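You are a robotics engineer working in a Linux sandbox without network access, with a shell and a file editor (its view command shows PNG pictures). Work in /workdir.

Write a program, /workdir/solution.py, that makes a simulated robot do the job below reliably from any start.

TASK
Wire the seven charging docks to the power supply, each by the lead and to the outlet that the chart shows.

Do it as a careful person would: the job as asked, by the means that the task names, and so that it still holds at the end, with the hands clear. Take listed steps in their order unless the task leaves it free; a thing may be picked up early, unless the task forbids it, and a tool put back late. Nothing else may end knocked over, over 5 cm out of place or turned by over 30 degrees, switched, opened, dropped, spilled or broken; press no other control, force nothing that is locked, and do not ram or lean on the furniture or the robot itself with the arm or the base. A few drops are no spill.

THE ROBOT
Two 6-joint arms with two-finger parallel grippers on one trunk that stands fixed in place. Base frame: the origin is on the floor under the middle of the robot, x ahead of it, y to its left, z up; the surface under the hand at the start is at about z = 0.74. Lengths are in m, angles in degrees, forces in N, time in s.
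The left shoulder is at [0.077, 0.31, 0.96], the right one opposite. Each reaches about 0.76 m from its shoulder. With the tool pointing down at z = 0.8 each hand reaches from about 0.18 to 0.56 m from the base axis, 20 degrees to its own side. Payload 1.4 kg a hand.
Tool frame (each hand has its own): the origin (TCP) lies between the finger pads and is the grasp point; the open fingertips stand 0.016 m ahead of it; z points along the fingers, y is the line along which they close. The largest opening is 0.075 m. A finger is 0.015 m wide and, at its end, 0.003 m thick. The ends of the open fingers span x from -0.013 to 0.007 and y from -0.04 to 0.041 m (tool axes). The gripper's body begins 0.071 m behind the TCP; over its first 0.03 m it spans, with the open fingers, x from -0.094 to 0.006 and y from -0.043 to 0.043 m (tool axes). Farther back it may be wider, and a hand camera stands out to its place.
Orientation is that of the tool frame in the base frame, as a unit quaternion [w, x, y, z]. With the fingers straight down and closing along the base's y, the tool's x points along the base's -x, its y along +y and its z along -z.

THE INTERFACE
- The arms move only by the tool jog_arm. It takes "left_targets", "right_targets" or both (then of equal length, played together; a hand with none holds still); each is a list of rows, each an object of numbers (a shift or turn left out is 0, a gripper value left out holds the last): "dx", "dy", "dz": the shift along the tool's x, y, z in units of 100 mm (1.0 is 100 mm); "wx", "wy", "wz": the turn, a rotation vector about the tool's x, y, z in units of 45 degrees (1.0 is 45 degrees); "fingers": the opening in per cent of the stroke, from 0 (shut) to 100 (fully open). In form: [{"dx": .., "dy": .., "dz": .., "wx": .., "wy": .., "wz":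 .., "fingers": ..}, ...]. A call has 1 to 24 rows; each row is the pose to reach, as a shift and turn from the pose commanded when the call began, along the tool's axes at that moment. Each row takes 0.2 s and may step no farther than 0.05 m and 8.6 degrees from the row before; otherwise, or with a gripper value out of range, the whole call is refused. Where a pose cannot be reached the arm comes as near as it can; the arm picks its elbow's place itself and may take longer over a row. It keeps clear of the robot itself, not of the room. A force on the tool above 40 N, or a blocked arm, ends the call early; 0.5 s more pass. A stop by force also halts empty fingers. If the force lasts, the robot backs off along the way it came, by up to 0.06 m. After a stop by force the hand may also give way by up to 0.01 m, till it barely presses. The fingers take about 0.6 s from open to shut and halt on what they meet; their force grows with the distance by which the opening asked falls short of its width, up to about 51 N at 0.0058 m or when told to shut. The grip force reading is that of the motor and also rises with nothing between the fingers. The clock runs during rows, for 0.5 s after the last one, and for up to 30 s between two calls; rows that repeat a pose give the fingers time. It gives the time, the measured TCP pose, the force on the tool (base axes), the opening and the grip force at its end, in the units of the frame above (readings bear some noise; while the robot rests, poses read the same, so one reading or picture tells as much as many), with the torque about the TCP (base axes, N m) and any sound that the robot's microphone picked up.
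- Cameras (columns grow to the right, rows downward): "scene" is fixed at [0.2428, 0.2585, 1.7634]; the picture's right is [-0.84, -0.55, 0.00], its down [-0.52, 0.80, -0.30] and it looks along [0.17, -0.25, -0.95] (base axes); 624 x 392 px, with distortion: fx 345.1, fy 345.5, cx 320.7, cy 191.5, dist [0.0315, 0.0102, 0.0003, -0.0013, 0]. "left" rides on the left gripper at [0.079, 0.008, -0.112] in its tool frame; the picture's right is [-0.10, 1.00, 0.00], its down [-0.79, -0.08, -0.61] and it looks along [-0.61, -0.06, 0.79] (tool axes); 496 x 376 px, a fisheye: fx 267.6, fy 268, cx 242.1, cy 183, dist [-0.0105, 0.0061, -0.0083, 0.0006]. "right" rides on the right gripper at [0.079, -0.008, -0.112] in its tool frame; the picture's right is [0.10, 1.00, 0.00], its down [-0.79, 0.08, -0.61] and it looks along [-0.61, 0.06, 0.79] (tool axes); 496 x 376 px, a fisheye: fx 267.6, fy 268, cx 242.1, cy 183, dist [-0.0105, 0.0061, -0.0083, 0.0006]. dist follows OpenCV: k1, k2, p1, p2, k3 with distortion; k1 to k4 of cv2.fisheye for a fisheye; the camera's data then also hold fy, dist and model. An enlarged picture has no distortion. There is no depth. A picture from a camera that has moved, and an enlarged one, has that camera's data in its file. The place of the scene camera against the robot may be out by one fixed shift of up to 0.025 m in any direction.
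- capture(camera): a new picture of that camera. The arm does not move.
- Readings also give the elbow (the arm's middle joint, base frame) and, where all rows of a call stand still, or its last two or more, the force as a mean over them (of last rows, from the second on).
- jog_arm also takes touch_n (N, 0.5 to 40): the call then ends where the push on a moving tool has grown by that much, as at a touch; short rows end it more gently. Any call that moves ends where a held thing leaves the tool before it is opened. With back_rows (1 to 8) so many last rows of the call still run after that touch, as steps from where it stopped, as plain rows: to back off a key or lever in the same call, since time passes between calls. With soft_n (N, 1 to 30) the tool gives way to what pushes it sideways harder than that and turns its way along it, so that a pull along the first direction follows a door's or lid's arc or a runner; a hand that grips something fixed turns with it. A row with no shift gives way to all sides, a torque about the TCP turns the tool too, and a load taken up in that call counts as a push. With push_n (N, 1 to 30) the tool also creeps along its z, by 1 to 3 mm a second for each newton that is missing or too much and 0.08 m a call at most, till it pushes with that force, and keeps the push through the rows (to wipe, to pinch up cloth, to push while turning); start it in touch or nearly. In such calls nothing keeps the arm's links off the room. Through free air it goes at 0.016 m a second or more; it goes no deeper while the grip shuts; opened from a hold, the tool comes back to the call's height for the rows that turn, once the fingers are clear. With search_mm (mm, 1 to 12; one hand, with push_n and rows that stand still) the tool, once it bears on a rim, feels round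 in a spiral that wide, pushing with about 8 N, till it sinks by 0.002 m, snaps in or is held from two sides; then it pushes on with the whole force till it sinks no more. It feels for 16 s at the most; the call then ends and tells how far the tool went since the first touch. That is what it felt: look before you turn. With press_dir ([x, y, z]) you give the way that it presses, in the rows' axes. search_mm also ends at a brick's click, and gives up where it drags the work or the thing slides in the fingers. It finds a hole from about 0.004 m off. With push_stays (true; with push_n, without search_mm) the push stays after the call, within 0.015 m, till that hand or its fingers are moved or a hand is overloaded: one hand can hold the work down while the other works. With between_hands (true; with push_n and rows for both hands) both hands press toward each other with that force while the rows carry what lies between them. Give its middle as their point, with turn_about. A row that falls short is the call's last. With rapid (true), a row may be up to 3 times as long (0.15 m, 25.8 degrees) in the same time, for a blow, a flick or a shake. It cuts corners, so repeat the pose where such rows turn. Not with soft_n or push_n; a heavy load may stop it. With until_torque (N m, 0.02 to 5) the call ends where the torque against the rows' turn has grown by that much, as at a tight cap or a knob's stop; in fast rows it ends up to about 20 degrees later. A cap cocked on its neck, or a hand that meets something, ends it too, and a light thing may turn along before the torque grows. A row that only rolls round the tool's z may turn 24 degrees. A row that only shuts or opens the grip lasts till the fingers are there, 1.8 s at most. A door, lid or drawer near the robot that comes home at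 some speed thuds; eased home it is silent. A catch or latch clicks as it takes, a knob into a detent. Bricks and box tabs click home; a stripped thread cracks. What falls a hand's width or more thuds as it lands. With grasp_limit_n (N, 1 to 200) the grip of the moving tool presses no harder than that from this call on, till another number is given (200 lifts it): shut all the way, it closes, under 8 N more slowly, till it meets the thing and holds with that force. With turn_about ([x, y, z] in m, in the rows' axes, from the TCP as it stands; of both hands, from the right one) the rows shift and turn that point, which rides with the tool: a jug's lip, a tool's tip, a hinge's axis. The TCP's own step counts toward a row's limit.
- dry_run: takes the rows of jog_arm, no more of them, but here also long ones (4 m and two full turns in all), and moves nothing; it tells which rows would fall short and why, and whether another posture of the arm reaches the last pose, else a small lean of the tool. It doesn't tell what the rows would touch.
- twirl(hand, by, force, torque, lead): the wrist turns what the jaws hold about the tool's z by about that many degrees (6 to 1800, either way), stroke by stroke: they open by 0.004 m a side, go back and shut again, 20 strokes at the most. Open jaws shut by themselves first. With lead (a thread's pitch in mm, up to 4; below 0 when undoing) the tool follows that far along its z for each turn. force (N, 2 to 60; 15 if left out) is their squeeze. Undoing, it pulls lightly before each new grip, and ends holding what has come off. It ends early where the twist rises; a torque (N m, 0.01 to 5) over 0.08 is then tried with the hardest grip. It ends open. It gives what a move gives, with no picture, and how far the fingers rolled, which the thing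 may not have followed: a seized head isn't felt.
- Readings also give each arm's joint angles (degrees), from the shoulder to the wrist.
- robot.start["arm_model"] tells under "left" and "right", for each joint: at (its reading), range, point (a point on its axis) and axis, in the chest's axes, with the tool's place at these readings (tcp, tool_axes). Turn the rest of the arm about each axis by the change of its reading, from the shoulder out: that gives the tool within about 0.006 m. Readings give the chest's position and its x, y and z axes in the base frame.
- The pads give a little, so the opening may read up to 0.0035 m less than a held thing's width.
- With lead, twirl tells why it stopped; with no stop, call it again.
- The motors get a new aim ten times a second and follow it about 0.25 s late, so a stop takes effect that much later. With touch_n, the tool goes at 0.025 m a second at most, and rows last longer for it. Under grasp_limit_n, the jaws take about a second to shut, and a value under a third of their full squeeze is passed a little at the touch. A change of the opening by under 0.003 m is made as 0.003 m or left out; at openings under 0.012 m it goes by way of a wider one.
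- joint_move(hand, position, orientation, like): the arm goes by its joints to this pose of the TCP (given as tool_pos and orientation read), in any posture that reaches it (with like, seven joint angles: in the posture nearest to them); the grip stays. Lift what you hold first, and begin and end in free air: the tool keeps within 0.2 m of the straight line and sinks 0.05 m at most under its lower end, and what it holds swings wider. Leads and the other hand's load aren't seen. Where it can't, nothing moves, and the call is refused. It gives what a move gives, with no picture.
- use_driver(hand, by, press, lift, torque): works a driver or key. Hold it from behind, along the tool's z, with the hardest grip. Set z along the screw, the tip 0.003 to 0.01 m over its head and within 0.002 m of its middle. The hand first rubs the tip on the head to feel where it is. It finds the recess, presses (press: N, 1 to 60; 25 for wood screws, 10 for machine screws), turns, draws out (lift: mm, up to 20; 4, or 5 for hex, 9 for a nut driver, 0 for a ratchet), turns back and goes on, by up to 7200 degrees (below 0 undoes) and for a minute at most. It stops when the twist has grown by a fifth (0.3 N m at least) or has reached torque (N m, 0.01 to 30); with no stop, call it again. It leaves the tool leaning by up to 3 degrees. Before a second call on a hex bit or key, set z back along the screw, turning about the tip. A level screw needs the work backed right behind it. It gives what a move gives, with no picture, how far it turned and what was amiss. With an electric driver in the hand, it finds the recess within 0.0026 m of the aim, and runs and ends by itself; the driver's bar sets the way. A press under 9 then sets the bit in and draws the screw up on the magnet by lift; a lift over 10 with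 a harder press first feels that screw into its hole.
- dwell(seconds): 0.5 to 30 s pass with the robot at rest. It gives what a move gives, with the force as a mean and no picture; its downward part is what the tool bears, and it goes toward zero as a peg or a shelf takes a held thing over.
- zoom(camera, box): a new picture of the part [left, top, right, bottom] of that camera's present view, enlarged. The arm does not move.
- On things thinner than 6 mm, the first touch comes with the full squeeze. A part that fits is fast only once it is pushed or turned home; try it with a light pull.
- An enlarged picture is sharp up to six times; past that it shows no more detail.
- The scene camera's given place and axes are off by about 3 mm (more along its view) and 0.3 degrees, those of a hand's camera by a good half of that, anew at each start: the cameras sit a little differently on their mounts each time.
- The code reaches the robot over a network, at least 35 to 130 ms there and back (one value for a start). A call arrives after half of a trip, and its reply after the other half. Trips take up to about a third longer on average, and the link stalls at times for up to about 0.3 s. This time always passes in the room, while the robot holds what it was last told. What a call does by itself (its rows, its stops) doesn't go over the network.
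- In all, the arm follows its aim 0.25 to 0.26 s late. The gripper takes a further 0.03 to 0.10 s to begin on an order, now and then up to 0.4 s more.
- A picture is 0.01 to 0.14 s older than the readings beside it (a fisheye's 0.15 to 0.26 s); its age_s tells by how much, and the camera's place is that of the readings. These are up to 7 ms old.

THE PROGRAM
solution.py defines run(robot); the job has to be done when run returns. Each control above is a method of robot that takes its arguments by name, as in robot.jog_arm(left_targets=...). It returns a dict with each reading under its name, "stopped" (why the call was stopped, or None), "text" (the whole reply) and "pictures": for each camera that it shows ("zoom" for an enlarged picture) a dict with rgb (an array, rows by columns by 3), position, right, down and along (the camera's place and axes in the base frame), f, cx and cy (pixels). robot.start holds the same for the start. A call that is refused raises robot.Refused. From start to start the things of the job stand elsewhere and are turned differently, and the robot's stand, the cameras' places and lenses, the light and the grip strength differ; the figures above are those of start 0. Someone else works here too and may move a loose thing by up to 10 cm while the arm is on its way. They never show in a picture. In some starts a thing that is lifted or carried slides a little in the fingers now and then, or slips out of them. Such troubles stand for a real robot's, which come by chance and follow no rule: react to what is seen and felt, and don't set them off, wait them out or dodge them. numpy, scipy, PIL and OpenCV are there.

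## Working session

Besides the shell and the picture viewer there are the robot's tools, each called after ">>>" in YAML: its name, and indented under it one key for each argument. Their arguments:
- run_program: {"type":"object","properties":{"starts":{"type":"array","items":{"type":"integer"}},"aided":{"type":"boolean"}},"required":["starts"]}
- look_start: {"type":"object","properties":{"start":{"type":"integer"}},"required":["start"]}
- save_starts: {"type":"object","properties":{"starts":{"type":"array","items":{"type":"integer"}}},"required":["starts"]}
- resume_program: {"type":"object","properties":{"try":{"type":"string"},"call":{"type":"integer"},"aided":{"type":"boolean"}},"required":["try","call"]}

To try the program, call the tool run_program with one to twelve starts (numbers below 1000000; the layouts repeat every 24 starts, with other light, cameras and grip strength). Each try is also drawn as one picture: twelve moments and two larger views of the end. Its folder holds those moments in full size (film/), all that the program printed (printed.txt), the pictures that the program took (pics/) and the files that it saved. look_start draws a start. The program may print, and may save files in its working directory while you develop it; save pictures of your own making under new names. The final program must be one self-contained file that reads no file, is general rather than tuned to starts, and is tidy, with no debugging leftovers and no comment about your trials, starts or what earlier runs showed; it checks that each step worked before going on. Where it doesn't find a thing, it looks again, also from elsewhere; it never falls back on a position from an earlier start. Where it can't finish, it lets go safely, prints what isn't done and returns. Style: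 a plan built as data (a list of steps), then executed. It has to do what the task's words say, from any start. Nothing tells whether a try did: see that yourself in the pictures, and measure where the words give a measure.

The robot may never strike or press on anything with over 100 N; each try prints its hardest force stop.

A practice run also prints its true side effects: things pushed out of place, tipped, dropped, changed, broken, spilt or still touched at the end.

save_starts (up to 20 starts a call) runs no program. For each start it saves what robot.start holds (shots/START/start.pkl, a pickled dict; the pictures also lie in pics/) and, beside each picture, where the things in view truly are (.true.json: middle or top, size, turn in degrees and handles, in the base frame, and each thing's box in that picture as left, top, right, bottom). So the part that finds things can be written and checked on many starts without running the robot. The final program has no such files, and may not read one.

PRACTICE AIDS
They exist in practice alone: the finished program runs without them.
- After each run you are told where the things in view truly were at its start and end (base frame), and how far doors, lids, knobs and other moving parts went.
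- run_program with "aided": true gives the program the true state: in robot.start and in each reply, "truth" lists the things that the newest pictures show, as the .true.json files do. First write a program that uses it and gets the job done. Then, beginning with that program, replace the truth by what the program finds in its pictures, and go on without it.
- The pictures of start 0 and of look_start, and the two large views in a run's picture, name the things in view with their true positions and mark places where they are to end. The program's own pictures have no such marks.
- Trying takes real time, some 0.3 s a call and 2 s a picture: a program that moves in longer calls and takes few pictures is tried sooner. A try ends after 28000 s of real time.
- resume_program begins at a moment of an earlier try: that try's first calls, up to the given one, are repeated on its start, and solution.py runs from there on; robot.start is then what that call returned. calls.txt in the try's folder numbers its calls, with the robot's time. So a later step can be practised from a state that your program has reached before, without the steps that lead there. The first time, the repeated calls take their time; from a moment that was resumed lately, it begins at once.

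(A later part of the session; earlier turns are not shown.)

>>> resume_program:
  try: "023_start139"
  call: 667

```text
start 139: the program ran to its end; ended at 2024 s after 620 calls; force stops 2, the hardest at 40 N; side effects: none; picture: runs/025_start139/film.png
truly, at the start (base frame, m): red lead middle [0.391, 0.122, 0.744]; red plug middle [0.49, 0.184, 0.747], turned 110.0 degrees; red plug middle [0.507, 0.142, 0.747], turned 111.0 degrees; blue lead middle [0.356, 0.1, 0.746]; blue plug middle [0.474, 0.084, 0.748], turned 75.0 degrees; blue plug middle [0.456, 0.038, 0.747], turned 69.0 degrees; yellow lead middle [0.288, -0.03, 0.743]; yellow plug middle [0.403, -0.013, 0.747], turned 87.0 degrees; yellow plug middle [0.401, -0.059, 0.747], turned 87.0 degrees; green lead middle [0.309, -0.113, 0.743]; green plug middle [0.425, -0.1, 0.747], turned 85.0 degrees; green plug middle [0.421, -0.146, 0.747], turned 85.0 degrees; white lead middle [0.306, -0.234, 0.743]; white plug middle [0.413, -0.189, 0.747], turned 99.0 degrees; white plug middle [0.423, -0.234, 0.747], turned 104.0 degrees; orange lead middle [0.26, -0.3, 0.745]
truly, at the end (base frame, m): red lead middle [0.417, 0.058, 0.788]; red plug middle [0.555, 0.06, 0.818], turned 91.0 degrees; red plug middle [0.48, 0.0, 0.763], turned 90.0 degrees; blue lead middle [0.437, -0.078, 0.78]; blue plug middle [0.556, -0.12, 0.819], turned -90.0 degrees; blue plug middle [0.481, -0.08, 0.764], turned -91.0 degrees; yellow lead middle [0.441, -0.175, 0.783]; yellow plug middle [0.481, -0.24, 0.764], turned 90.0 degrees; yellow plug middle [0.556, -0.21, 0.819], turned 90.0 degrees; green lead middle [0.439, 0.067, 0.794]; green plug middle [0.481, -0.04, 0.764], turned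 90.0 degrees; green plug middle [0.556, 0.15, 0.819], turned 90.0 degrees; white lead middle [0.439, -0.032, 0.768]; white plug middle [0.481, -0.12, 0.764], turned 89.0 degrees; white plug middle [0.555, -0.03, 0.818], turned 90.0 degrees; orange lead middle [0.445, -0.314, 0.772]
(0.0010119861718008646))
[c567 v76] hover (62.2 180.9 54.6 h-0.1 p0.1) 1.00 (58.4 181.2 57.3 h-0.3 p-2.5) 1.00 (57.0 181.0 65.9 h-1.1 p0.6) 0.24
[c569 v76] down -0.6 [-0.26 -0.68 -0.59]
[c570 v76] grip 0.0134
[c571 v76]   push (4, 4) [12.89  1.02  0.92] 0.0134 
[c572 v76]   stop: stopped in row 3 (left hand): the arm was blocked; the commanded pose is now the measured one
[c572 v76]   push (8, 11, 11) [12.8   1.06  0.42] 0.0134 
[c574 v76]   stop: stopped in row 7 (left hand): the arm was blocked; the commanded pose is now the measured one
[c574 v76]   push (11, 15, 18, 20, 20) [13.72  1.18  0.59] 0.0134 
[c576 v76]   stop: stopped in row 9 (left hand): the arm was blocked; the commanded pose is now the measured one
[c576 v76]   push (12, 18, 23, 26, 26) [15.38  1.67  1.89] 0.0134 
[c578 v76]   push (0, 0) [ 9.63 -2.26  0.66] 0.0134 
[c579 v76]   stop: stopped in row 10 (left hand): the force on the tool passed its limit at 40 N (the readings are from after the stop); the commanded pose is now the measured one
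[c579 v76]   push (10, 18, 24, 28, 31, 31) [14.33  1.92  1.42] 0.0134 
[c583 v76] ===== reseat ('scanner dock', np.float64(0.0009271288028719141))
[c592 v78] hover (61.6 89.5 55.8 h-0.2 p0.5) 1.00 (58.7 89.4 57.9 h-0.1 p-1.6) 1.00 (59.2 87.8 66.4 h-2.5 p0.6) 0.20
[c595 v78] down 0.2 [0.35 0.88 0.25]
[c596 v78] grip 0.0134
[c597 v78]   push (4, 4) [12.27 -0.74  2.46] 0.0134 
[c598 v78]   push (8, 11, 11) [14.17 -2.38  3.09] 0.0134 
[c599 v78]   stop: stopped in row 5 (right hand): the arm was blocked; the commanded pose is now the measured one
[c599 v78]   push (11, 15, 18, 20, 20) [12.69 -0.95  2.61] 0.0134 
[c601 v78]   stop: stopped in row 8 (right hand): the arm was blocked; the commanded pose is now the measured one
[c601 v78]   push (12, 18, 23, 26, 26) [12.59 -1.11  2.3 ] 0.0134 
[c603 v78]   push (0, 0) [8.43 3.16 2.31] 0.0134 
[c604 v78]   stop: stopped in row 10 (right hand): the arm was blocked; the commanded pose is now the measured one
[c604 v78]   push (10, 18, 24, 28, 31, 31) [13.29 -1.67  3.09] 0.0134 
[c619 v82] shortfalls {'battery dock': [0.8, -0.1], 'mister dock': [1.0, 0.1], 'outlet 1': [0.5, 0.8], 'outlet 2': [-0.0, 0.2], 'outlet 3': [-0.1, 0.1], 'outlet 4': [-0.0, 0.8], 'outlet 5': [0.5, 1.0], 'outlet 6': [-0.3, 0.0], 'outlet 7': [0.2, -0.0], 'pager dock': [-0.2], 'radio dock': [0.7, 1.0], 'scanner dock': [1.2, 1.0], 'scrubber dock': [-0.1, 1.0], 'torch dock': [0.0]} set()
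[c619 v82] ===== finish ()
real time 1557 in calls 1526
```

```bash
cd /workdir; ls; ls dev; wc -l src/*; cat dev/build.sh; cat dev/sum.sh; cat dev/seg.sh
```

```text
__pycache__
dev
pics
runs
shots
solution.py
src
src_old14
src_old16
src_old17
src_old18
src_old20
src_old21
src_old22
src_old23
start0
v
__pycache__
build.sh
cal.pkl
checks.pkl
end.py
exp1.py
exp2.py
exp3.py
exp4.py
exp5.py
fin.py
holds.pkl
holds2.pkl
holes0.py
ins.py
lay.py
lib0.py
mkresume.py
mont.py
off.py
pc.py
resume_133_633.pkl
resume_139_667.pkl
seg.sh
sim0.py
sim1.py
sum.sh
t1.py
t10.py
t11.py
t12.py
t13.py
t14.py
t15.py
t16.py
t17.py
t18.py
t19.py
t2.py
t20.py
t21.py
t3.py
t30.py
t31.py
t32.py
t33.py
t34.py
t35.py
t36.py
t37.py
t4.py
t40.py
t41.py
t42.py
t43.py
t44.py
t45.py
t46.py
t47.py
t5.py
t50.py
t51.py
t52.py
t53.py
t54.py
t55.py
t56.py
t57.py
t58.py
t59.py
t6.py
t60.py
t61.py
t62.py
t63.py
t64.py
t65.py
t7.py
t8.py
t9.py
tail_rec.py
vw.py
y0.py
  153 src/a_base.py
  142 src/b_station.py
  257 src/c_plugs.py
  314 src/d_arm.py
   68 src/e_cell.py
  301 src/f_hand.py
  477 src/g_job.py
 1712 total
#!/bin/bash
cd /workdir
cat src/[a-z]_*.py dev/tail_rec.py > solution.py
echo "MODE='${1:-A}'" >> solution.py
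python3 -m py_compile solution.py
#!/bin/bash
# condensed story of a run
for d in /workdir/runs/$1*; do echo "## $(basename $d) $(grep MODE $d/printed.txt)"; 
python3 - $d/printed.txt <<'P'
import sys,re
out=[];cur=None
for l in open(sys.argv[1]):
    m=re.match(r"\[c(\d+) v(-?\d+)\] (.*)",l)
    if not m:
        if l.startswith('not done') or 'Error' in l: out.append('\n  '+l.strip())
        continue
    c,v,t=m.groups()
    if t.startswith('====='):
        n=t.split()[1]; a=re.sub(r"[()',]",'',' '.join(t.split()[2:])).replace('outlet ','o').replace(' dock','')
        if n in('get_bearings','finish','wire'): continue
        cur=' %s%s@%s'%({'connect':'','make_room':'room:','move_back':'back:'}.get(n,n+':'),a[:12],v)
        if n!='make_room': out.append(cur); cur=None
    else:
        k=None
        if t.startswith('TROUBLE'): k='[v%s %s]'%(v,t[8:].replace('the ','').replace(' plug','')[:40])
        elif t.startswith('put'): k='+put'
        elif t.startswith('socket'): k='.'
        elif t.startswith('tug'): k='+tug'
        elif t.startswith('draw out'): k='+DRAW'
        elif t.startswith('swing'): k='~'
        elif t.startswith('start over'): k=' OVER@'+v
        elif t.startswith('too wide'): k='+wide'
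        elif 'pop' in t: k='+POP'
        if k:
            if cur: out.append(cur); cur=None
            out.append(k)
print(''.join(out)[:int(2500)])
P
done
#!/bin/bash
# seg.sh run from to : printed lines between view numbers
awk -v a=$2 -v b=$3 '{ if (match($0,/ v-?[0-9]+\]/)) { v=substr($0,RSTART+2,RLENGTH-3)+0; if (v>=a && v<=b) print } }' /workdir/runs/$1/printed.txt | grep -v "stop: stopped in row . (.* hand): the arm was blocked;" | sed 's/  */ /g' | cut -c1-${4:-170}
```

```bash
cd /workdir; cat src/g_job.py
```

```text
# ------------------------------------------------------------------------------------ the job

ENDS = {colour: (f"outlet {outlet}", f"{dock} dock") for outlet, colour, dock in CHART}
LEADS = {socket: colour for colour, sockets in ENDS.items() for socket in sockets}
MATES = {socket: mate for sockets in ENDS.values() for socket, mate in (sockets, sockets[::-1])}

# A way to take a plug: to "insert" it at once, to "move" it first, or to "tug" it by its cable.
# The fingers close on the place, which is back along the lead from the plug; the hold is that
# place in the tool frame.
Grip = collections.namedtuple("Grip", "cost purpose plug arm place hold back", defaults=[0.0])


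class Job:
    """Knows where the plugs lie and which are in, and carries out the plan's steps."""

    def __init__(self, robot):
        self.arms = {name: Arm(robot, name) for name in ("left", "right")}
        self.arms["left"].partner, self.arms["right"].partner = self.arms["right"], self.arms["left"]
        self.ready = []  # the arms that know where the station is
        self.lying = {colour: [] for colour in COLOURS}  # loose plugs, the last seen at the end
        self.plugged = set()
        self.tried = []  # the grips made since the last plug went in
        self.misses = collections.Counter()  # for each lead, the tries to fetch a plug that failed in a row
        self.attempted = set()  # the sockets that a plug has been brought to
        self.overview = None
        self.stagger = itertools.cycle((0, 35 * MM, -35 * MM))  # so that no search repeats the last one

    def use(self, arm):
        """Gets the other arm out of this one's way."""
        park(arm.partner)
        return arm

    def nearest_arm(self, y):
        if not self.ready:
            raise Trouble("neither hand has found the station")
        return min(self.ready, key=lambda arm: abs(apply(arm.base, [0, arm.side * 0.31, 0])[1] - y))

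    def wired(self):
        """The colours of the leads that are plugged in at one end or both."""
        return {LEADS[socket] for socket in self.plugged}

    def anchors(self, colour):
        """The sockets that a lead is plugged into."""
        return [socket for socket in self.plugged if LEADS[socket] == colour]

    def loose_ends(self, colour):
        return 2 - len(self.anchors(colour))

    # Finding plugs.

    def loose_plugs(self, view, colour, area):
        """The plugs of a lead that a picture shows lying in an area, not those in sockets."""
        eye = view.camera[:3, 3]
        homes = [seated(socket, short)[:3, 3] for socket in self.anchors(colour) for short in (0, 14 * MM)]
        found = [(merit, plug) for merit, plug in find_plugs(view, colour, area)
                 if all(np.linalg.norm(np.cross(home - eye, unit(plug[:3, 3] - eye))) > 11 * MM for home in homes)]
        return [plug for rank, (merit, plug) in enumerate(found[:self.loose_ends(colour)]) if rank == 0 or merit > 1.35]

    def survey(self, y, colours, arm, x=-215 * MM, tilt=0.0):
        """Looks down on the table round y and notes the loose plugs of these colours there."""
        spots = [(hand, tool_pose([x, y * share, 160 * MM], tilt))
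                 for share in (1, 0.8, 0.6) for hand in (arm, self.nearest_arm(y))]
        arm, spot = next(((hand, spot) for hand, spot in spots if hand.reaches(spot)), (None, None))
        if arm is None:
            return []
        self.use(arm).move(spot, pace=45 * MM, opening=STROKE)
        area = (x - 85 * MM, 65 * MM, max(y - 170 * MM, -385 * MM), min(y + 170 * MM, 425 * MM))
        self.overview = arm.look([(depth, side, TABLE) for depth in area[:2] for side in area[2:]])
        seen = []
        for colour in colours:
            found = self.loose_plugs(self.overview, colour, area)
            others = [plug for plug in self.lying[colour] if all(distance(plug, new) > 25 * MM for new in found)]
            self.lying[colour] = (others + found)[-2:]
            seen += found
        say("survey", arm.name, round(y * 1000), *[c + show(p) for c in colours for p in self.lying[c] if any(p is q for q in seen)])
        return seen

    def find(self, colour, toward):
        """Looks for the loose plugs of a lead: where they were last, then all over the table."""
        known = [plug[1, 3] for plug in self.lying[colour]] or [toward]
        hint = np.mean([y for y in known if abs(y - known[-1]) < 120 * MM])
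        arm = self.nearest_arm(toward)
        sweep = np.arange(-300, 301, 100) * MM + next(self.stagger)
        for y in dict.fromkeys([hint, toward, *sorted(sweep, key=lambda y: abs(y - hint))]):
            seen = (self.survey(y, [colour], arm) or self.survey(y, [colour], arm, -140 * MM, 12 * DEG)
                    or self.inspect(arm, colour, plug_pose(-60 * MM, y, TABLE + RADIUS, 0))[0])
            if seen:
                return seen
        raise Trouble(f"no loose {colour} plug is in sight")

    def inspect(self, arm, colour, plug):
        """Looks down on a plug and its cable from close by. Returns the plugs there and the picture."""
        heading = (heading_of(plug) + np.pi / 2) % np.pi - np.pi / 2
        spots = ((hand, tool_pose(plug[:3, 3] + turn([0, 0, heading * share]) @ [-back * MM, 0, 125 * MM],
                                  tilt * DEG, heading * share))
                 for share in (1, 0.5, 0) for hand in (arm, self.nearest_arm(plug[1, 3]))
                 for back, tilt in ((40, 0), (25, 10), (0, 0), (60, 20), (100, 20)))
        arm, spot = next(((hand, spot) for hand, spot in spots
                          if clearance(spot, self.plugged) > 10 * MM and hand.reaches(spot)), (None, None))
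        view = self.overview
        if arm is not None:
            self.use(arm).move(spot, pace=40 * MM, opening=STROKE)
            tail = plug[:3, 3] + turn([0, 0, heading]) @ [-120 * MM, 0, 0]
            view = arm.look(np.vstack([box_round(plug[:3, 3], [45 * MM, 65 * MM, 0]), tail]))
        x, y = plug[:2, 3]
        return self.loose_plugs(view, colour, (x - 50 * MM, x + 50 * MM, y - 60 * MM, y + 60 * MM)), view

    # Choosing how to take a plug and where to put it.

    def can_grasp(self, arm, place, hold):
        tools = [shifted(tool_for(place, hold), UP * rise * MM) for rise in (0, 75, 20, 40)]
        return all(clearance(tool, self.plugged) > 1 * MM for tool in tools) and all(map(arm.reaches, tools[:2]))

    def body_grips(self, view, colour, plug, socket):
        """Ways to take a plug by its body, dearer the more other things lie on it or beside it."""
        own, others = lead_masks(view, colour)
        leads = np.maximum(own, others)
        straight = {(arm, tilt): 0.04 * (not can_insert(arm, socket, holding(tilt * DEG), 58 * DEG))
                    for arm in self.ready for tilt in (30, 36, 22) if socket}
        for behind, reverse in itertools.product((3, 1, 6, -3, -7), (False, True)):
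            xs = (np.arange(-9, 12) - behind) * (1 - 2 * reverse)
            near, wide = (max(share_of(view, leads, plug, xs, side * np.arange(10, far)) for side in (-1, 1))
                          for far in (15, 23))
            crowding = (1.3 * share_of(view, others, plug, xs, range(-6, 7), 3) + 0.5 * max(0, wide - 0.45)
                        + 0.4 * share_of(view, others, plug, range(-14, 20), range(-6, 7), 3))
            for arm, tilt, shallow in itertools.product(self.ready, (30, 36, 22, 43, 12, 3), (False, True)):
                hold = holding(tilt * DEG, behind * MM, 3.5 * MM * shallow, reverse)
                cost = (crowding + (0.04 + 0.15 * near if shallow else 0.35 * near) + 0.002 * abs(behind - 3)
                        + 0.002 * abs(tilt - 30) + 0.3 * reverse)
                yield Grip(cost + 0.2, "move", plug, arm, plug, hold)
                if (arm, tilt) in straight and behind > 0 and not reverse:
                    yield Grip(cost + straight[arm, tilt], "insert", plug, arm, plug, hold)

    def cable_grips(self, view, colour, plug, stretch):
        """Ways to take a traced stretch of a plug's cable where it lies bare on the table."""
        own, others = lead_masks(view, colour)
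        leads, beside = np.maximum(own, others), np.r_[-12:-4, 5:13]
        tugs = sum(grip.purpose == "tug" for grip in self.tried)
        for back, frame in stretch:
            place = shifted(frame, UP * (TABLE + CABLE - frame[2, 3]))
            cost = (0.27 + 0.08 * tugs + 0.6 * (1 - share_of(view, own, frame, range(-9, 10), [0]))
                    + share_of(view, leads, frame, range(-10, 17), beside) + 0.7 * back - 0.035)
            for arm, tilt, reverse in itertools.product(self.ready, (3, 20), (False, True)):
                hold = holding(tilt * DEG, 0, 0, reverse)
                yield Grip(cost + 0.002 * tilt + 0.2 * reverse, "tug", plug, arm, place, hold, back)

    def choose(self, view, colour, plugs, toward, socket, sure=True):
        """The cheapest grip that an arm can make.

        Plugs that are not surely seen are only tugged. So, by preference, is a plug whose cable
        runs under a wired lead: lifting it would thread one through the other.
        """
        def price(grip):
            gaps = np.array([distance(tool_for(grip.place, grip.hold), tool_for(old.place, old.hold)) for old in self.tried])
            return (grip.cost + 0.5 * np.linalg.norm(grip.plug[:3, 3] - toward)
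                    + 0.02 * (grip.arm is not self.nearest_arm(toward[1] if grip.purpose == "insert" else grip.plug[1, 3]))
                    + np.sum(0.03 * np.exp(-(gaps / (3 * MM)) ** 2) + 0.13 * np.exp(-(gaps / (14 * MM)) ** 2)))

        grips, covers = [], self.wired() - {colour}
        bight = [(LENGTH - back, frame @ pose(turn(UP * np.pi))) for anchor in self.anchors(colour)
                 for back, frame in trace_cable(self.overview, colour, seated(anchor), 280 * MM)[42:-1]]
        for plug in plugs:
            depth = last_crossing(view, colour, plug, covers, 125 * MM)
            drag = 2 * abs(plug[1, 3] - toward[1]) + 0.35 * (self.loose_ends(colour) == 2 and depth > HALF + STRIDE)
            say("crossing", round(depth * 1000))
            ways = [*self.cable_grips(view, colour, plug, trace_cable(view, colour, plug, 125 * MM)[5:-1]),
                    *self.cable_grips(self.overview, colour, plug, bight),
                    *(self.body_grips(view, colour, plug, socket) if sure else ())]
            grips += [way._replace(cost=way.cost + drag * (way.back < depth)) for way in ways]
        for grip in sorted(grips, key=price):
            if self.can_grasp(grip.arm, grip.place, grip.hold):
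                if grip.purpose != "insert" or can_insert(grip.arm, socket, grip.hold):
                    return grip
        raise Trouble(f"no hand can get at the {colour} plug")

    def free_spot(self, colour, grip, wish, socket, facing=0.0):
        """A bare place near wish for a gripped plug, from where it can be taken to its socket."""
        own, others = lead_masks(self.overview, colour)
        taken = np.maximum(0.3 * own, others)
        room = np.stack(np.broadcast_arrays(np.arange(-24, 27, 3)[:, None], np.arange(-18, 19, 2), 0), axis=-1) * MM
        plugs = np.array([other[:3, 3] for others in self.lying.values() for other in others] + [grip.plug[:3, 3]])
        options = []
        for x, y, heading in itertools.product(range(-155, -45, 15), range(-320, 321, 10), (0, -30, 30, -60, 60, -90, 90)):
            spot = plug_pose(x * MM, y * MM, TABLE + RADIUS, heading * DEG)
            slack = all(distance(tool_for(spot, grip.hold), seated(anchor)) + grip.back < LENGTH - 75 * MM
                        for anchor in self.anchors(colour))
            if slack and np.linalg.norm(plugs - spot[:3, 3], axis=1).min() > 30 * MM:
                pixels = self.overview.project(apply(spot, room))
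                crowd = sample(taken, pixels).mean() + 0.1 * (1 - self.overview.inside(pixels).mean())
                options.append((np.linalg.norm(spot[:2, 3] - wish) + 0.5 * crowd + 0.08 * abs(heading * DEG - facing), spot))
        takers = [(arm, holding(tilt * DEG)) for arm in self.ready for tilt in (30, 36)
                  if socket is None or can_insert(arm, socket, holding(tilt * DEG))]
        fallback = None
        for _, spot in sorted(options, key=lambda option: option[0])[:1500]:
            if self.can_grasp(grip.arm, spot, grip.hold):
                if any(self.can_grasp(arm, shifted(spot, [0, -arm.side * 20 * MM, 0]), hold) for arm, hold in takers):
                    return spot
                fallback = spot if fallback is None else fallback
        if fallback is None:
            raise Trouble("there is no place to lay the plug down")
        return fallback

    def note_move(self, colour, plug, spot=None):
        """Notes that a plug is gone from its place, and where it lies now."""
        self.lying[colour] = [other for other in self.lying[colour] if distance(other, plug) > 20 * MM]
        self.lying[colour] += [] if spot is None else [spot]

    def take(self, colour, plugs, toward, landing, socket=None):
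        """Picks up one of these plugs, or only tugs it free. Returns the grip; None after a tug.

        A lead that lies under a wired one, or out at the side, is drawn out to landing. So are the
        last two leads, which have been pushed about and may be twisted.
        """
        rough = min(plugs, key=lambda plug: np.linalg.norm(plug[:3, 3] - toward)
                    + 0.06 * sum(distance(old.plug, plug) < 20 * MM for old in self.tried))
        seen, view = self.inspect(self.nearest_arm((rough[1, 3] + toward[1]) / 2), colour, rough)
        grip = self.choose(view, colour, seen or [rough], toward, socket, bool(seen))
        say("choice", grip.purpose, grip.arm.name, "%.2f" % grip.cost, show(grip.plug), len(seen), "place", show(grip.place), "hold", show(tool_pose([0, 0, 0], TILT) @ grip.hold))
        self.tried.append(grip)
        arm, plug = self.use(grip.arm), grip.plug
        if grip.purpose == "tug":
            ahead = min(grip.back, 70 * MM)
            hold = grip.hold @ pose(position=[ahead, 0, RADIUS - CABLE])
            x, y, _ = apply(grip.place, [ahead - 70 * MM, 0, 0])
            wish = [min(x, CLEAR - 15 * MM), y]
            spot = self.free_spot(colour, grip._replace(hold=hold), wish, socket, heading_of(grip.place))
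            say("tug", colour, show(spot))
            grasp_cable(arm, colour, grip.place, grip.hold)
            self.note_move(colour, plug, spot)
            tug(arm, colour, hold, spot)
            return None
        astray = self.loose_ends(colour) == 2 and (
            max(abs(other[1, 3]) for other in plugs) > ASIDE
            or last_crossing(self.overview, colour, plug, self.wired(), 190 * MM) > HALF + STRIDE)
        hold = grasp(arm, colour, plug, grip.hold, view.camera[:3, 3] - plug[:3, 3])
        arm.move(backed_off(arm, arm.tool, 12 * MM, 20 * MM), backed_off(arm, arm.tool, 40 * MM, 36 * MM), pace=10 * MM)
        hold, view = check_hold(arm, colour, hold)
        draped = share_of(view, lead_masks(view, colour)[1], arm.tool @ hold, range(-12, 14), range(-5, 6), 6) > 0.06
        if is_firm(arm, hold) and not draped:
            hold = arm.centre_on(hold)
        fit = (grip.purpose == "insert" and not draped and is_firm(arm, hold, 1 * MM)
               and can_insert(arm, socket, hold, 36 * DEG, 4 * MM))
        say("fit", fit, "draped", draped)
        self.note_move(colour, plug)
        late = fit and self.loose_ends(colour) == 2 and len(self.wired()) >= len(COLOURS) - 2
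        if (astray or late) and is_firm(arm, hold):
            say("draw out", landing * 1000)
            self.lying[colour] = [plug_pose(*landing, TABLE + RADIUS, 0)]
            draw_out(arm, colour, landing, toward[1])
        return grip._replace(hold=hold, purpose="insert" if fit else "move")

    def put(self, colour, grip, wish, socket=None):
        spot = self.free_spot(colour, grip, wish, socket)
        say("put", colour, show(spot))
        self.lying[colour].append(spot)
        lay_down(grip.arm, colour, grip.hold, spot)

    # The steps of the plan.

    def get_bearings(self, hand):
        """Learns where the station is for one hand, and where the plugs lie on its side."""
        arm = self.use(self.arms[hand])
        calibrate(arm)
        if arm not in self.ready:
            self.ready.append(arm)
        for y in (70 * MM, 230 * MM):
            self.survey(arm.side * y, COLOURS, arm)

    def move_back(self, colour):
        """Lays the plugs of a lead behind the place where the loops of other leads will lie."""
        for _ in range(4):
            known = [plug[1, 3] for plug in self.lying[colour]] or [0.0]
            plugs = [plug for plug in self.find(colour, known[-1])
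                     if (plug[0, 3] > CLEAR + 25 * MM and abs(plug[1, 3]) < ASIDE)
                     or last_crossing(self.overview, colour, plug, self.wired(), 125 * MM) > HALF + STRIDE]
            if not plugs:
                return
            plug = max(plugs, key=lambda plug: plug[0, 3])
            wish = np.array([CLEAR - 10 * MM, np.clip(plug[1, 3], -300 * MM, 300 * MM)])
            grip = self.take(colour, [plug], np.r_[wish, TABLE], wish)
            if grip:
                self.put(colour, grip, wish)

    def wire(self, colour, *sockets):
        """Connects both ends of a lead. If the second plug cannot be fetched, it starts over."""
        if self.misses[colour] >= 2 and self.loose_ends(colour) == 1:
            self.misses[colour] = 0
            self.start_over(*self.anchors(colour))
        for socket in sockets:
            self.connect(socket)

    def connect(self, socket):
        """Fetches a loose plug of the right lead and puts it into a socket."""
        colour, mouth, mate = LEADS[socket], SOCKETS[socket], MATES[socket]
        if socket in self.plugged:
            return
        say("=====", "connect", (socket,))
        if socket in self.attempted:
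            self.attempted.remove(socket)
            short = self.shortfalls({socket})[socket]
            if short is not None:
                return self.reseat(socket, short)
        self.misses[colour] += 1
        for _ in range(6):
            grip = self.take(colour, self.find(colour, mouth[1]), mouth, landing_for(socket), socket)
            if grip and grip.purpose == "insert":
                break
            if grip:
                self.put(colour, grip, (grip.arm.tool @ grip.hold)[:2, 3], socket)
        else:
            raise Trouble(f"the {colour} plug cannot be brought to {socket}")
        self.misses[colour] = 0
        low, high = sorted((grip.arm.tool[1, 3], mouth[1]))
        waiting = [plug[1, 3] for other in COLOURS if other != colour and self.loose_ends(other)
                   for plug in self.lying[other]]
        if abs(SOCKETS[mate][1] - mouth[1]) < 100 * MM and any(low < y < high for y in waiting):
            say("swing")
            swing_over(grip.arm, colour, mouth[1], (220 if mate in self.plugged else 150) * MM)
        self.plug_in(grip.arm, grip.hold, socket)

    def plug_in(self, arm, hold, socket):
        self.attempted.add(socket)
        insert(arm, LEADS[socket], socket, hold)
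        if "snap" not in arm.sounds:
            let_go(arm)
            raise Trouble(f"the {LEADS[socket]} plug did not snap into {socket}")
        self.attempted.remove(socket)
        self.plugged.add(socket)
        self.tried.clear()
        let_go(arm)

    def take_seated(self, socket, short):
        """Grips the plug that stands this far out of a socket. Returns the arm and the hold, if any."""
        options = [(arm, holding(tilt * DEG)) for tilt in (30, 36, 22) for arm in self.ready]
        arm, hold = next(((arm, hold) for arm, hold in options if can_insert(arm, socket, hold)), options[0])
        self.use(arm).move(shifted(tool_for(seated(socket), hold), [-40 * MM, 0, 110 * MM]), pace=40 * MM)
        if find_socket(hover(arm, seated(socket), hold, OPENING), SOCKETS[socket]) is None:
            return arm, grasp(arm, LEADS[socket], seated(socket, short), hold)
        self.plugged.discard(socket)
        withdraw(arm)
        return arm, None

    def start_over(self, socket):
        """Pulls a plug out again, draws its lead out of what it is tangled in, and puts it back."""
        colour, mouth = LEADS[socket], SOCKETS[socket]
        say("start over", socket)
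        arm, hold = self.take_seated(socket, 0.0)
        if hold is None:
            return
        if not (is_firm(arm, hold) and pull_out(arm, hold, mouth)):
            return let_go(arm)
        self.plugged.discard(socket)
        haul(arm, colour, tool_for(shifted(seated(socket, 40 * MM), UP * 25 * MM), hold))
        hold, _ = check_hold(arm, colour, hold)
        self.lying[colour] = [plug_pose(*landing_for(socket), TABLE + RADIUS, 0)]
        draw_out(arm, colour, landing_for(socket), mouth[1])
        self.plug_in(arm, hold, socket)

    def shortfalls(self, sockets):
        """How far the plug in each of these sockets stands out, as seen from above; None if absent."""
        readings, empty = collections.defaultdict(list), set()
        for y in np.array([200, 70, -70, -200, -270, -135, 0, 135, 270]) * MM:
            near = {socket for socket in self.plugged | sockets if abs(SOCKETS[socket][1] - y) < 135 * MM}
            if all(readings[socket] for socket in near & sockets - empty):
                continue
            arm = self.use(self.nearest_arm(y))
            spots = [tool_pose([x * MM, y, 203 * MM], tilt * DEG) for x in (-5, -35, -65) for tilt in (15, 22)]
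            arm.move(next(filter(arm.reaches, spots), spots[-1]), pace=45 * MM, opening=STROKE)
            view = arm.look(box_round([20 * MM, y, 27 * MM], [60 * MM, 150 * MM, 35 * MM]))
            for socket, short in standing_out(view, near).items():
                leads = np.maximum(*lead_masks(view, LEADS[socket]))
                if short is not None:
                    readings[socket].append(short)
                elif share_of(view, leads, seated(socket), range(-10, 6), range(-4, 5)) < 0.4:
                    empty.add(socket)
        say("shortfalls", {s: np.round(np.array(r) * 1000, 1).tolist() for s, r in sorted(readings.items())}, empty)
        return {socket: np.mean(readings[socket]) if readings[socket] else None if socket in empty else 3 * MM
                for socket in sockets}

    def reseat(self, socket, short):
        """Grips a plug that has crept out of its socket and pushes it home again."""
        arm, hold = self.take_seated(socket, short)
        if hold is None:
            return self.connect(socket)
        if is_firm(arm, hold):
            push_home(arm, hold, SOCKETS[socket])
        self.plugged.add(socket)
        let_go(arm)

    def check_all(self):
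        """Looks at every socket, and mends what is not right."""
        tolerances = dict.fromkeys(SOCKETS, 0.9 * MM)
        for laps_left in range(6, -1, -1):
            shorts = self.shortfalls(SOCKETS.keys())
            self.plugged = {socket for socket, short in shorts.items() if short is not None}
            empty = [socket for socket in SOCKETS if socket not in self.plugged]
            proud = [socket for socket in SOCKETS
                     if socket in self.plugged and not -2 * MM < shorts[socket] < tolerances[socket]]
            if not empty + proud:
                return
            if laps_left == 0:
                raise Trouble("these may not be right: " + ", ".join(empty + proud))
            for colour in dict.fromkeys(LEADS[socket] for socket in empty):
                self.carry_out(("wire", colour, *ENDS[colour]), 3)
            for socket in proud if not empty or laps_left == 1 else ():
                tolerances[socket] *= 1.5
                self.carry_out(("reseat", socket, shorts[socket]), 2)

    def finish(self):
        for arm in self.arms.values():
            park(arm)

    def carry_out(self, step, attempts):
        """Carries out a step, freeing the hands after each miss. Returns why it failed, or None."""
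        for _ in range(attempts):
            say("=====", step[0], step[1:])
            try:
                return getattr(self, step[0])(*step[1:])
            except (Trouble, self.arms["left"].robot.Refused) as trouble:
                say("TROUBLE", trouble)
                reason = str(trouble)
                for arm in self.ready:
                    free_hand(arm)
        return reason


def landing_for(socket):
    """Where a lead's second plug is best laid down before the first one goes into this socket."""
    side = SOCKETS[MATES[socket]][1]
    side += np.sign(side - SOCKETS[socket][1]) * 30 * MM
    return np.array([BACK[0] * MM, np.clip(side, -220 * MM, 220 * MM)])


BACK = [-150]


def standing_out(view, sockets):
    """How far the plugs in these sockets stand out, against the deepest ones; None if unseen."""
    slack = np.r_[6 * MM, 4 * MM, 0.3 * MM, 1e-6, 2 * DEG, 2 * DEG]
    fits = {socket: max((fit_plug(view, LEADS[socket], seated(socket, short), slack, 6 * MM) for short in (0, 6 * MM)),
                        key=lambda fit: fit[1]) for socket in sockets}
    seen = [socket for socket in sockets if fits[socket][1] > 0.45]
    if not seen:
        return dict.fromkeys(sockets)
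    homes = np.array([seated(socket)[:3, 3] for socket in seen])
    pixels = view.project([fits[socket][0][:3, 3] for socket in seen])
    prior, shorts = view.camera, np.zeros(len(seen))
    for _ in range(4):
        deep = shorts <= max(0.25 * MM, shorts.min())
        fit_camera(view, homes[deep], pixels[deep], prior, np.r_[[2 * MM] * 3, [0.4 * DEG] * 3], 0.6)
        shorts = np.array([home[0] - view.on_plane(pixel, 2, home[2])[0] for home, pixel in zip(homes, pixels)])
    return dict.fromkeys(sockets) | dict(zip(seen, shorts))


def make_plan():
    """The steps, each as the name of one of Job's methods and its arguments.

    The order keeps finished loops off the leads that still wait, and fills each outlet before
    the cable of the dock above it comes to hang in the way.
    """
    order = ("red", "green", "white", "orange", "purple", "yellow", "blue")
    near = dict.fromkeys(order[:3], ("blue", "yellow")) | {"orange": ("purple",)}
    plan = [("get_bearings", "left"), ("get_bearings", "right")]
    for colour in order:
        plan += [("move_back", other) for other in near.get(colour, ())]
        plan += [("wire", colour, *ENDS[colour])]
    return plan + [("check_all",), ("finish",)]


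def run(robot):
    job = Job(robot)
    for step in make_plan():
        trouble = job.carry_out(step, {"check_all": 1, "move_back": 2, "wire": 8}.get(step[0], 5))
        if trouble:
            print("not done:", *step, "-", trouble)
```

```bash
cd /workdir; cat src/f_hand.py
```

```text
# ------------------------------------------------------------------------- handling one plug

OPENING = 22 * MM
GRIPPED = (12 * MM, 14.4 * MM)  # the opening that is read with a plug's body alone in the fingers
EMPTY = 0.5 * MM  # an opening under this means that the fingers hold nothing
HEEL = np.array([6 * MM, 0, 16 * MM])  # the rear corner of the fingertips, in the tool frame
CARRY = 80 * MM  # the height at which a plug clears the station's sockets and the other leads
CLEAR = -135 * MM  # plugs this far back lie behind the loops of the leads that are wired
ASIDE = 340 * MM  # plugs this far to the side lie beyond those loops
AT_REST = np.r_[4 * MM, 4 * MM, 1.5 * MM, 1e-6, 3 * DEG, 3 * DEG]  # slack of a plug seen before
IN_HAND = np.r_[4 * MM, 2 * MM, 1.5 * MM, 1e-6, 6 * DEG, 2 * DEG]  # slack of a held plug


def holding(tilt=TILT, behind=3 * MM, shallower=0.0, reverse=False):
    """The pose of a held plug in the tool frame, with the fingertips behind its middle."""
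    plug = plug_pose(behind + 16 * MM * np.sin(tilt), 0, -11 * MM - shallower, np.pi * reverse)
    return np.linalg.inv(tool_pose([0, 0, 0], tilt)) @ plug


def seated(socket, short=0.0):
    """The pose of a plug in a socket, or this far short of it."""
    return pose(position=SOCKETS[socket] - [HALF + short, 0, 0])


def tool_for(plug, hold):
    return plug @ np.linalg.inv(hold)


def is_firm(arm, hold, margin=0.0):
    """Whether the fingers have a plug's body so squarely that it cannot slip under a push."""
    along, _, height = apply(np.linalg.inv(hold), HEEL)
    return abs(along + 7.5 * MM) < 8.5 * MM - margin and height < 1 * MM - margin and 12.9 * MM < arm.width < GRIPPED[1]


def can_insert(arm, socket, hold, elbow=45 * DEG, room=7 * MM):
    tool = tool_for(seated(socket), hold)
    above = shifted(tool, [-42 * MM, 0, CARRY - SOCKETS[socket][2]])
    return clearance(tool) > room and arm.reaches(tool, elbow) and arm.reaches(above, elbow)


def backed_off(arm, tool, rise, back):
    """A pose above this one and behind it, as far as the arm has room for that."""
    forward = unit(np.cross(tool[:3, 1], UP))
    spots = [shifted(tool, UP * rise - forward * back * share) for share in (1, 0.6, 0.3, 0)]
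    return next(filter(arm.reaches, spots), spots[-1])


def hover(arm, place, hold, opening):
    """Comes in from behind, under what hangs over a place, and looks at it from close by."""
    tool = tool_for(place, hold)
    arm.move(backed_off(arm, tool, 75 * MM, 40 * MM), opening=opening)
    arm.move(backed_off(arm, tool, 30 * MM, 14 * MM), pace=20 * MM)
    return arm.look(box_round(place[:3, 3] + UP * 5 * MM, [34 * MM, 30 * MM, 17 * MM]))


def close_on(arm, place, hold):
    """Lowers the fingers the last of the way round a plug or a cable, and shuts them."""
    cradle, middle = hold[:3, 3], place[:3, 3]
    arm.move(shifted(tool_for(place, hold), UP * 12 * MM), pace=10 * MM)
    arm.trim(cradle, middle, place[:3, :2].T, 1 * MM)
    arm.creep(cradle, middle, free=False)
    short = (apply(arm.tool, cradle) - middle)[2]
    if short > 2 * MM:
        arm.creep(cradle, middle - UP * min(short, 5 * MM), free=False)
    say("down", round(short * 1000, 1), (apply(arm.tool, cradle) - middle) * 1000)
    arm.grip(0)


def grasp(arm, colour, plug, hold, sight=UP):
    """Comes down on a plug and closes on it. Returns its pose in the hand.

    The plug may lie higher than was thought, along the line of sight on which it was seen.
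    """
    view = hover(arm, plug, hold, OPENING)
    x, y = plug[:2, 3]
    priors = [shifted(plug, sight / sight[2] * rise * MM) for rise in (0, 6, 12)]
    priors += [other for _, other in find_plugs(view, colour, (x - 16 * MM, x + 16 * MM, y - 16 * MM, y + 16 * MM))
               if other[:3, 0] @ plug[:3, 0] > 0.9 and abs((other[:3, 3] - plug[:3, 3]) @ plug[:3, 1]) < 9 * MM]
    fits = [fit_plug(view, colour, prior, AT_REST, 5 * MM) for prior in priors]
    say("hover", *[show(p) + " %.2f" % a for p, a in fits])
    plug, agreement = max(fits, key=lambda fit: fit[1] - 0.01 * fit[0][2, 3] / MM - 0.01 * distance(fit[0], plug) / MM)
    if agreement < 0.4:
        raise Trouble(f"the {colour} plug is no longer where it was")
    close_on(arm, plug, hold)
    if arm.width > GRIPPED[1]:
        say("too wide", arm.width)
        arm.grip(OPENING - 2 * MM)
        arm.creep(hold[:3, 3], plug[:3, 3] + UP * 3.5 * MM, free=False)
        arm.grip(0)
    say("grip", arm.width)
    if arm.width < GRIPPED[0]:
        raise Trouble(f"the fingers missed the {colour} plug")
    slip = (np.linalg.inv(plug) @ arm.tool @ hold)[:3, 3]
    return hold @ pose(position=-slip * [1, 0, 1])


def grasp_cable(arm, colour, place, hold):
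    """Comes down on a cable and closes on it. The white one may not show in the hand's shade."""
    view = hover(arm, place, hold, 17 * MM)
    (own, others), offsets = lead_masks(view, colour), np.arange(-9, 9.1, 0.5)
    shares = [share_of(view, own, place, range(-6, 7), offset + np.arange(-2.5, 3)) - 0.02 * abs(offset)
              for offset in offsets]
    say("cable", offsets[np.argmax(shares)], round(max(shares), 2))
    if max(shares) > 0.4:
        place = shifted(place, place[:3, 1] * offsets[np.argmax(shares)] * MM)
    elif colour != "white" or share_of(view, others, place, range(-6, 7), range(-6, 7)) > 0.1:
        raise Trouble(f"the {colour} cable is no longer where it was")
    close_on(arm, place, hold)
    say("grip", arm.width)
    if not EMPTY < arm.width < 2.8 * MM or (arm.tool @ hold - place)[2, 3] > 7.5 * MM:
        raise Trouble(f"the fingers do not have the {colour} cable alone")


def check_hold(arm, colour, hold, also=()):
    """Measures how the plug sits in the fingers. Returns that and the picture."""
    view = arm.look(np.vstack([apply(arm.tool @ hold, box_round([0, 0, 0], [20 * MM, 16 * MM, 14 * MM])), *also]))
    fits = [fit_plug(view, colour, arm.tool @ shifted(hold, [0, aside, 0]), IN_HAND, tool=arm.tool)
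            for aside in (0, -4 * MM, 4 * MM)]
    plug, agreement = fits[np.argmax([agreement for _, agreement in fits] - np.array([0, 0.15, 0.15]))]
    say("held", show(tool_pose([0, 0, 0], TILT) @ np.linalg.inv(arm.tool) @ plug), round(agreement, 2), "heel", apply(np.linalg.inv(plug) @ arm.tool, HEEL) * 1000, "expected", apply(np.linalg.inv(hold), HEEL) * 1000, "w", arm.width)
    if arm.width < GRIPPED[0] or agreement < 0.4:
        raise Trouble(f"the {colour} plug sits badly in the fingers")
    return np.linalg.inv(arm.tool) @ plug, view


def haul(arm, colour, *tools, pace=25 * MM):
    """Takes what the hand holds through these poses in stages, feeling for a snagged lead."""
    least = GRIPPED[0] if arm.width > GRIPPED[0] else EMPTY
    for tool in tools:
        for stage in stages(arm.tool, tool, 70 * MM):
            if not arm.joints_for(stage)[1] and tool is not tools[-1]:
                continue
            before = arm.tool
            arm.move(stage, pace=pace)
            say("  haul", show(arm.tool @ holding()), "strain %.1f" % (arm.strain / DEG), arm.width)
            if arm.width < least:
                raise Trouble(f"the {colour} lead slipped out of the fingers")
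            if arm.strain > 5 * DEG:
                arm.move(before, free=False)
                raise Trouble(f"the {colour} lead is snagged")


def carry(arm, colour, hold, goal, height):
    """Takes the held plug over to goal at this height."""
    rise = height - (arm.tool @ hold)[2, 3]
    lift = [backed_off(arm, arm.tool, rise, 0.3 * rise)] if rise > 12 * MM else []
    over = [tool_for(shifted(goal, UP * (height - goal[2, 3])), hold)] if height > goal[2, 3] + 8 * MM else []
    haul(arm, colour, *lift, *over, tool_for(goal, hold))


def aloft(arm, x, y, z, tilts=(30, 45, 60, 75, 90)):
    """A pose that the arm reaches at this height, as near to x and y as it can."""
    spots = (tool_pose([x + ahead * MM, y + arm.side * aside * MM, z], tilt * DEG)
             for aside in range(0, 300, 30) for ahead in (0, 20, 40) for tilt in tilts)
    return next(filter(arm.reaches, spots), arm.tool)


def swing_over(arm, colour, y, height):
    """Takes the held plug sideways in an arc, so that its cable is lifted over the other leads."""
    rise = max(CARRY - arm.tool[2, 3], 0)
    haul(arm, colour, backed_off(arm, arm.tool, rise, 0.3 * rise), aloft(arm, -55 * MM, y, height))


DOWN = [((30, 0, 460), (30, 0, 380), (-30, 0.3, 300), (-20, 1, 220), (30, 1, 130))]


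def draw_out(arm, colour, landing, toward):
    """Lifts a lead by the held plug till it hangs clear of the others, and lays it on top of them.

    The plug is tipped up as it rises, so that what lies on it slides off. The other plug comes
    down near landing, and the hand ends beside that, on the side of toward.
    """
    x, y = min(arm.tool[0, 3], -80 * MM), np.clip(arm.tool[1, 3], -330 * MM, 330 * MM)
    back, side = landing
    offset = np.copysign(max(0.7 * abs(toward - side), 100 * MM), toward - side)
    up = [aloft(arm, x, y, z * MM, (75, 60, 45, 90)) for z in (130, 250, 360, 460)]
    down = [aloft(arm, back + ahead * MM, side + share * offset, z * MM) for ahead, share, z in DOWN[0]]
    haul(arm, colour, *up, *down)


def withdraw(arm):
    """Lifts a hand above the leads."""
    rise = 115 * MM - arm.tool[2, 3]
    if rise > 10 * MM:
        arm.move(backed_off(arm, arm.tool, rise, 35 * MM))


def let_go(arm):
    """Opens the fingers a little and lifts them clear."""
    arm.relax()
    arm.grip(OPENING)
    arm.move(backed_off(arm, arm.tool, 36 * MM, 9 * MM), pace=12 * MM, free=False)
    withdraw(arm)


def lay_down(arm, colour, hold, spot):
    far = np.linalg.norm(difference(spot, arm.tool @ hold)[:2]) > 80 * MM
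    carry(arm, colour, hold, shifted(spot, UP * 12 * MM), 50 * MM if far else 20 * MM)
    arm.creep(hold[:3, 3], spot[:3, 3] + UP * 1 * MM, free=False)
    let_go(arm)


def tug(arm, colour, hold, spot):
    """Draws a plug by its held cable out from under what lies on it, and trails it to a spot."""
    out = shifted(arm.tool, UP * 10 * MM - (arm.tool @ hold)[:3, 0] * 35 * MM)
    end = shifted(tool_for(spot, hold), UP * 8 * MM)
    way = [out] if arm.reaches(out) and clearance(out) > 0 else []
    if abs(difference(end, (way or [arm.tool])[0])[:3] @ spot[:3, 1]) > 25 * MM:
        way.append(shifted(end, UP * 25 * MM + spot[:3, 0] * 45 * MM))
    haul(arm, colour, *way, end, pace=15 * MM)
    let_go(arm)


def push(arm, hold, mouth, depth, forces):
    """Pushes the held plug along the socket's axis. Returns how far its tip is from the mouth."""
    tip = apply(hold, TIP)
    arm.press(tool_for(pose(position=mouth - TIP + [depth, 0, 0]), hold), tip, forces)
    say("  push", forces, (apply(arm.tool, tip) - mouth) * 1000, arm.width, arm.sounds)
    return apply(arm.tool, tip) - mouth


def push_home(arm, hold, mouth):
    """Pushes ever harder while the plug stays on the socket's axis. Returns whether it went in."""
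    def is_straight(off):
        return np.abs(off[1:]).max() < 5 * MM and is_firm(arm, hold)

    arm.sounds = ""
    for depth, forces, deepest in ((8, (4, 4), 14), (10, (8, 11, 11), 18), (11, (11, 15, 18, 20, 20), 20),
                                   (12, (12, 18, 23, 26, 26), 22)):
        off = push(arm, hold, mouth, depth * MM, forces)
        if "snap" in arm.sounds:
            return True
        if off[0] > deepest * MM or not is_straight(off):
            break
    off = push(arm, hold, mouth, -10 * MM, (0, 0))
    if off[0] > 0 and is_straight(off):
        push(arm, hold, mouth, 12 * MM, (10, 18, 24, 28, 31, 31))
        return True
    return False


def pull_out(arm, hold, mouth):
    """Pulls ever harder on the held plug. Returns whether it came out of its socket."""
    out = any(push(arm, hold, mouth, 6 * MM, [-force] * 3)[0] < 0 for force in (3, 6, 9, 12, 16, 20, 25))
    arm.relax()
    return out


def insert(arm, colour, socket, gripped):
    """Lines the held plug up with the socket by sight and pushes it in till it snaps."""
    mouth = seen = SOCKETS[socket]
    across, hold = np.eye(3)[1:], gripped

    def line_up():
        arm.move(tool_for(seated(socket, 32 * MM), hold), tool_for(seated(socket, 22 * MM), hold), pace=8 * MM)

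    def measure():
        measured, view = check_hold(arm, colour, gripped, box_round(mouth, [0, 10 * MM, 10 * MM]))
        if not (is_firm(arm, measured) and can_insert(arm, socket, measured, 33 * DEG, 2 * MM)):
            raise Trouble(f"the {colour} plug has shifted in the fingers")
        return measured, view

    carry(arm, colour, hold, seated(socket, 42 * MM), CARRY)
    line_up()
    take_bearings(arm, arm.look(box=WIDE))
    for aside in np.array([(0, 0, -0.6), (0, 0, -2), (0, 0, 1), (0, 2, -1), (0, -2, -1)]) * MM:
        hold, view = measure()
        if np.linalg.norm(difference(arm.tool @ hold, seated(socket))[4:]) > 2.5 * DEG:
            line_up()
            hold, view = measure()
        pixel = find_socket(view, mouth)
        seen = seen if pixel is None else view.on_plane(pixel, 0, mouth[0])
        goal, tip = seen + aside, apply(hold, TIP)
        say("socket", pixel is not None, (goal - mouth) * 1000, "tip", (apply(arm.tool, tip) - goal) * 1000, "bias", arm.bias / DEG, "elbow %d" % (arm.joints[2] / DEG))
        arm.trim(tip, goal, across, 1.5 * MM)
        arm.creep(tip, goal - [3 * MM, 0, 0])
        arm.trim(tip, goal, across)
        say("near", (apply(arm.tool, tip) - goal) * 1000)
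        if np.abs(across @ (apply(arm.tool, tip) - goal)).max() < 2 * MM:
            arm.creep(tip, goal + [7 * MM, 0, 0], free=False)
            say("poke", (apply(arm.tool, tip) - goal) * 1000)
            if push_home(arm, hold, goal):
                return
        line_up()
    raise Trouble(f"the {colour} plug does not go into {socket}")


def free_hand(arm):
    """Lays down whatever a hand holds after a step went wrong, and lifts it."""
    x, y, z = arm.tool[:3, 3]
    if EMPTY < arm.width < 16 * MM and z > 5 * MM:
        spots = [tool_pose([min(x, back), y, TABLE + 23 * MM], tilt) for back in (CLEAR, -90 * MM) for tilt in (TILT, 0)]
        down = next(filter(arm.reaches, spots), spots[2])
        with contextlib.suppress(Trouble):
            arm.move(shifted(arm.tool, [down[0, 3] - x, 0, 0]), down, pace=15 * MM, free=False)
    with contextlib.suppress(Trouble):
        if arm.width < OPENING - 1 * MM or z < 20 * MM:
            let_go(arm)
        withdraw(arm)
```

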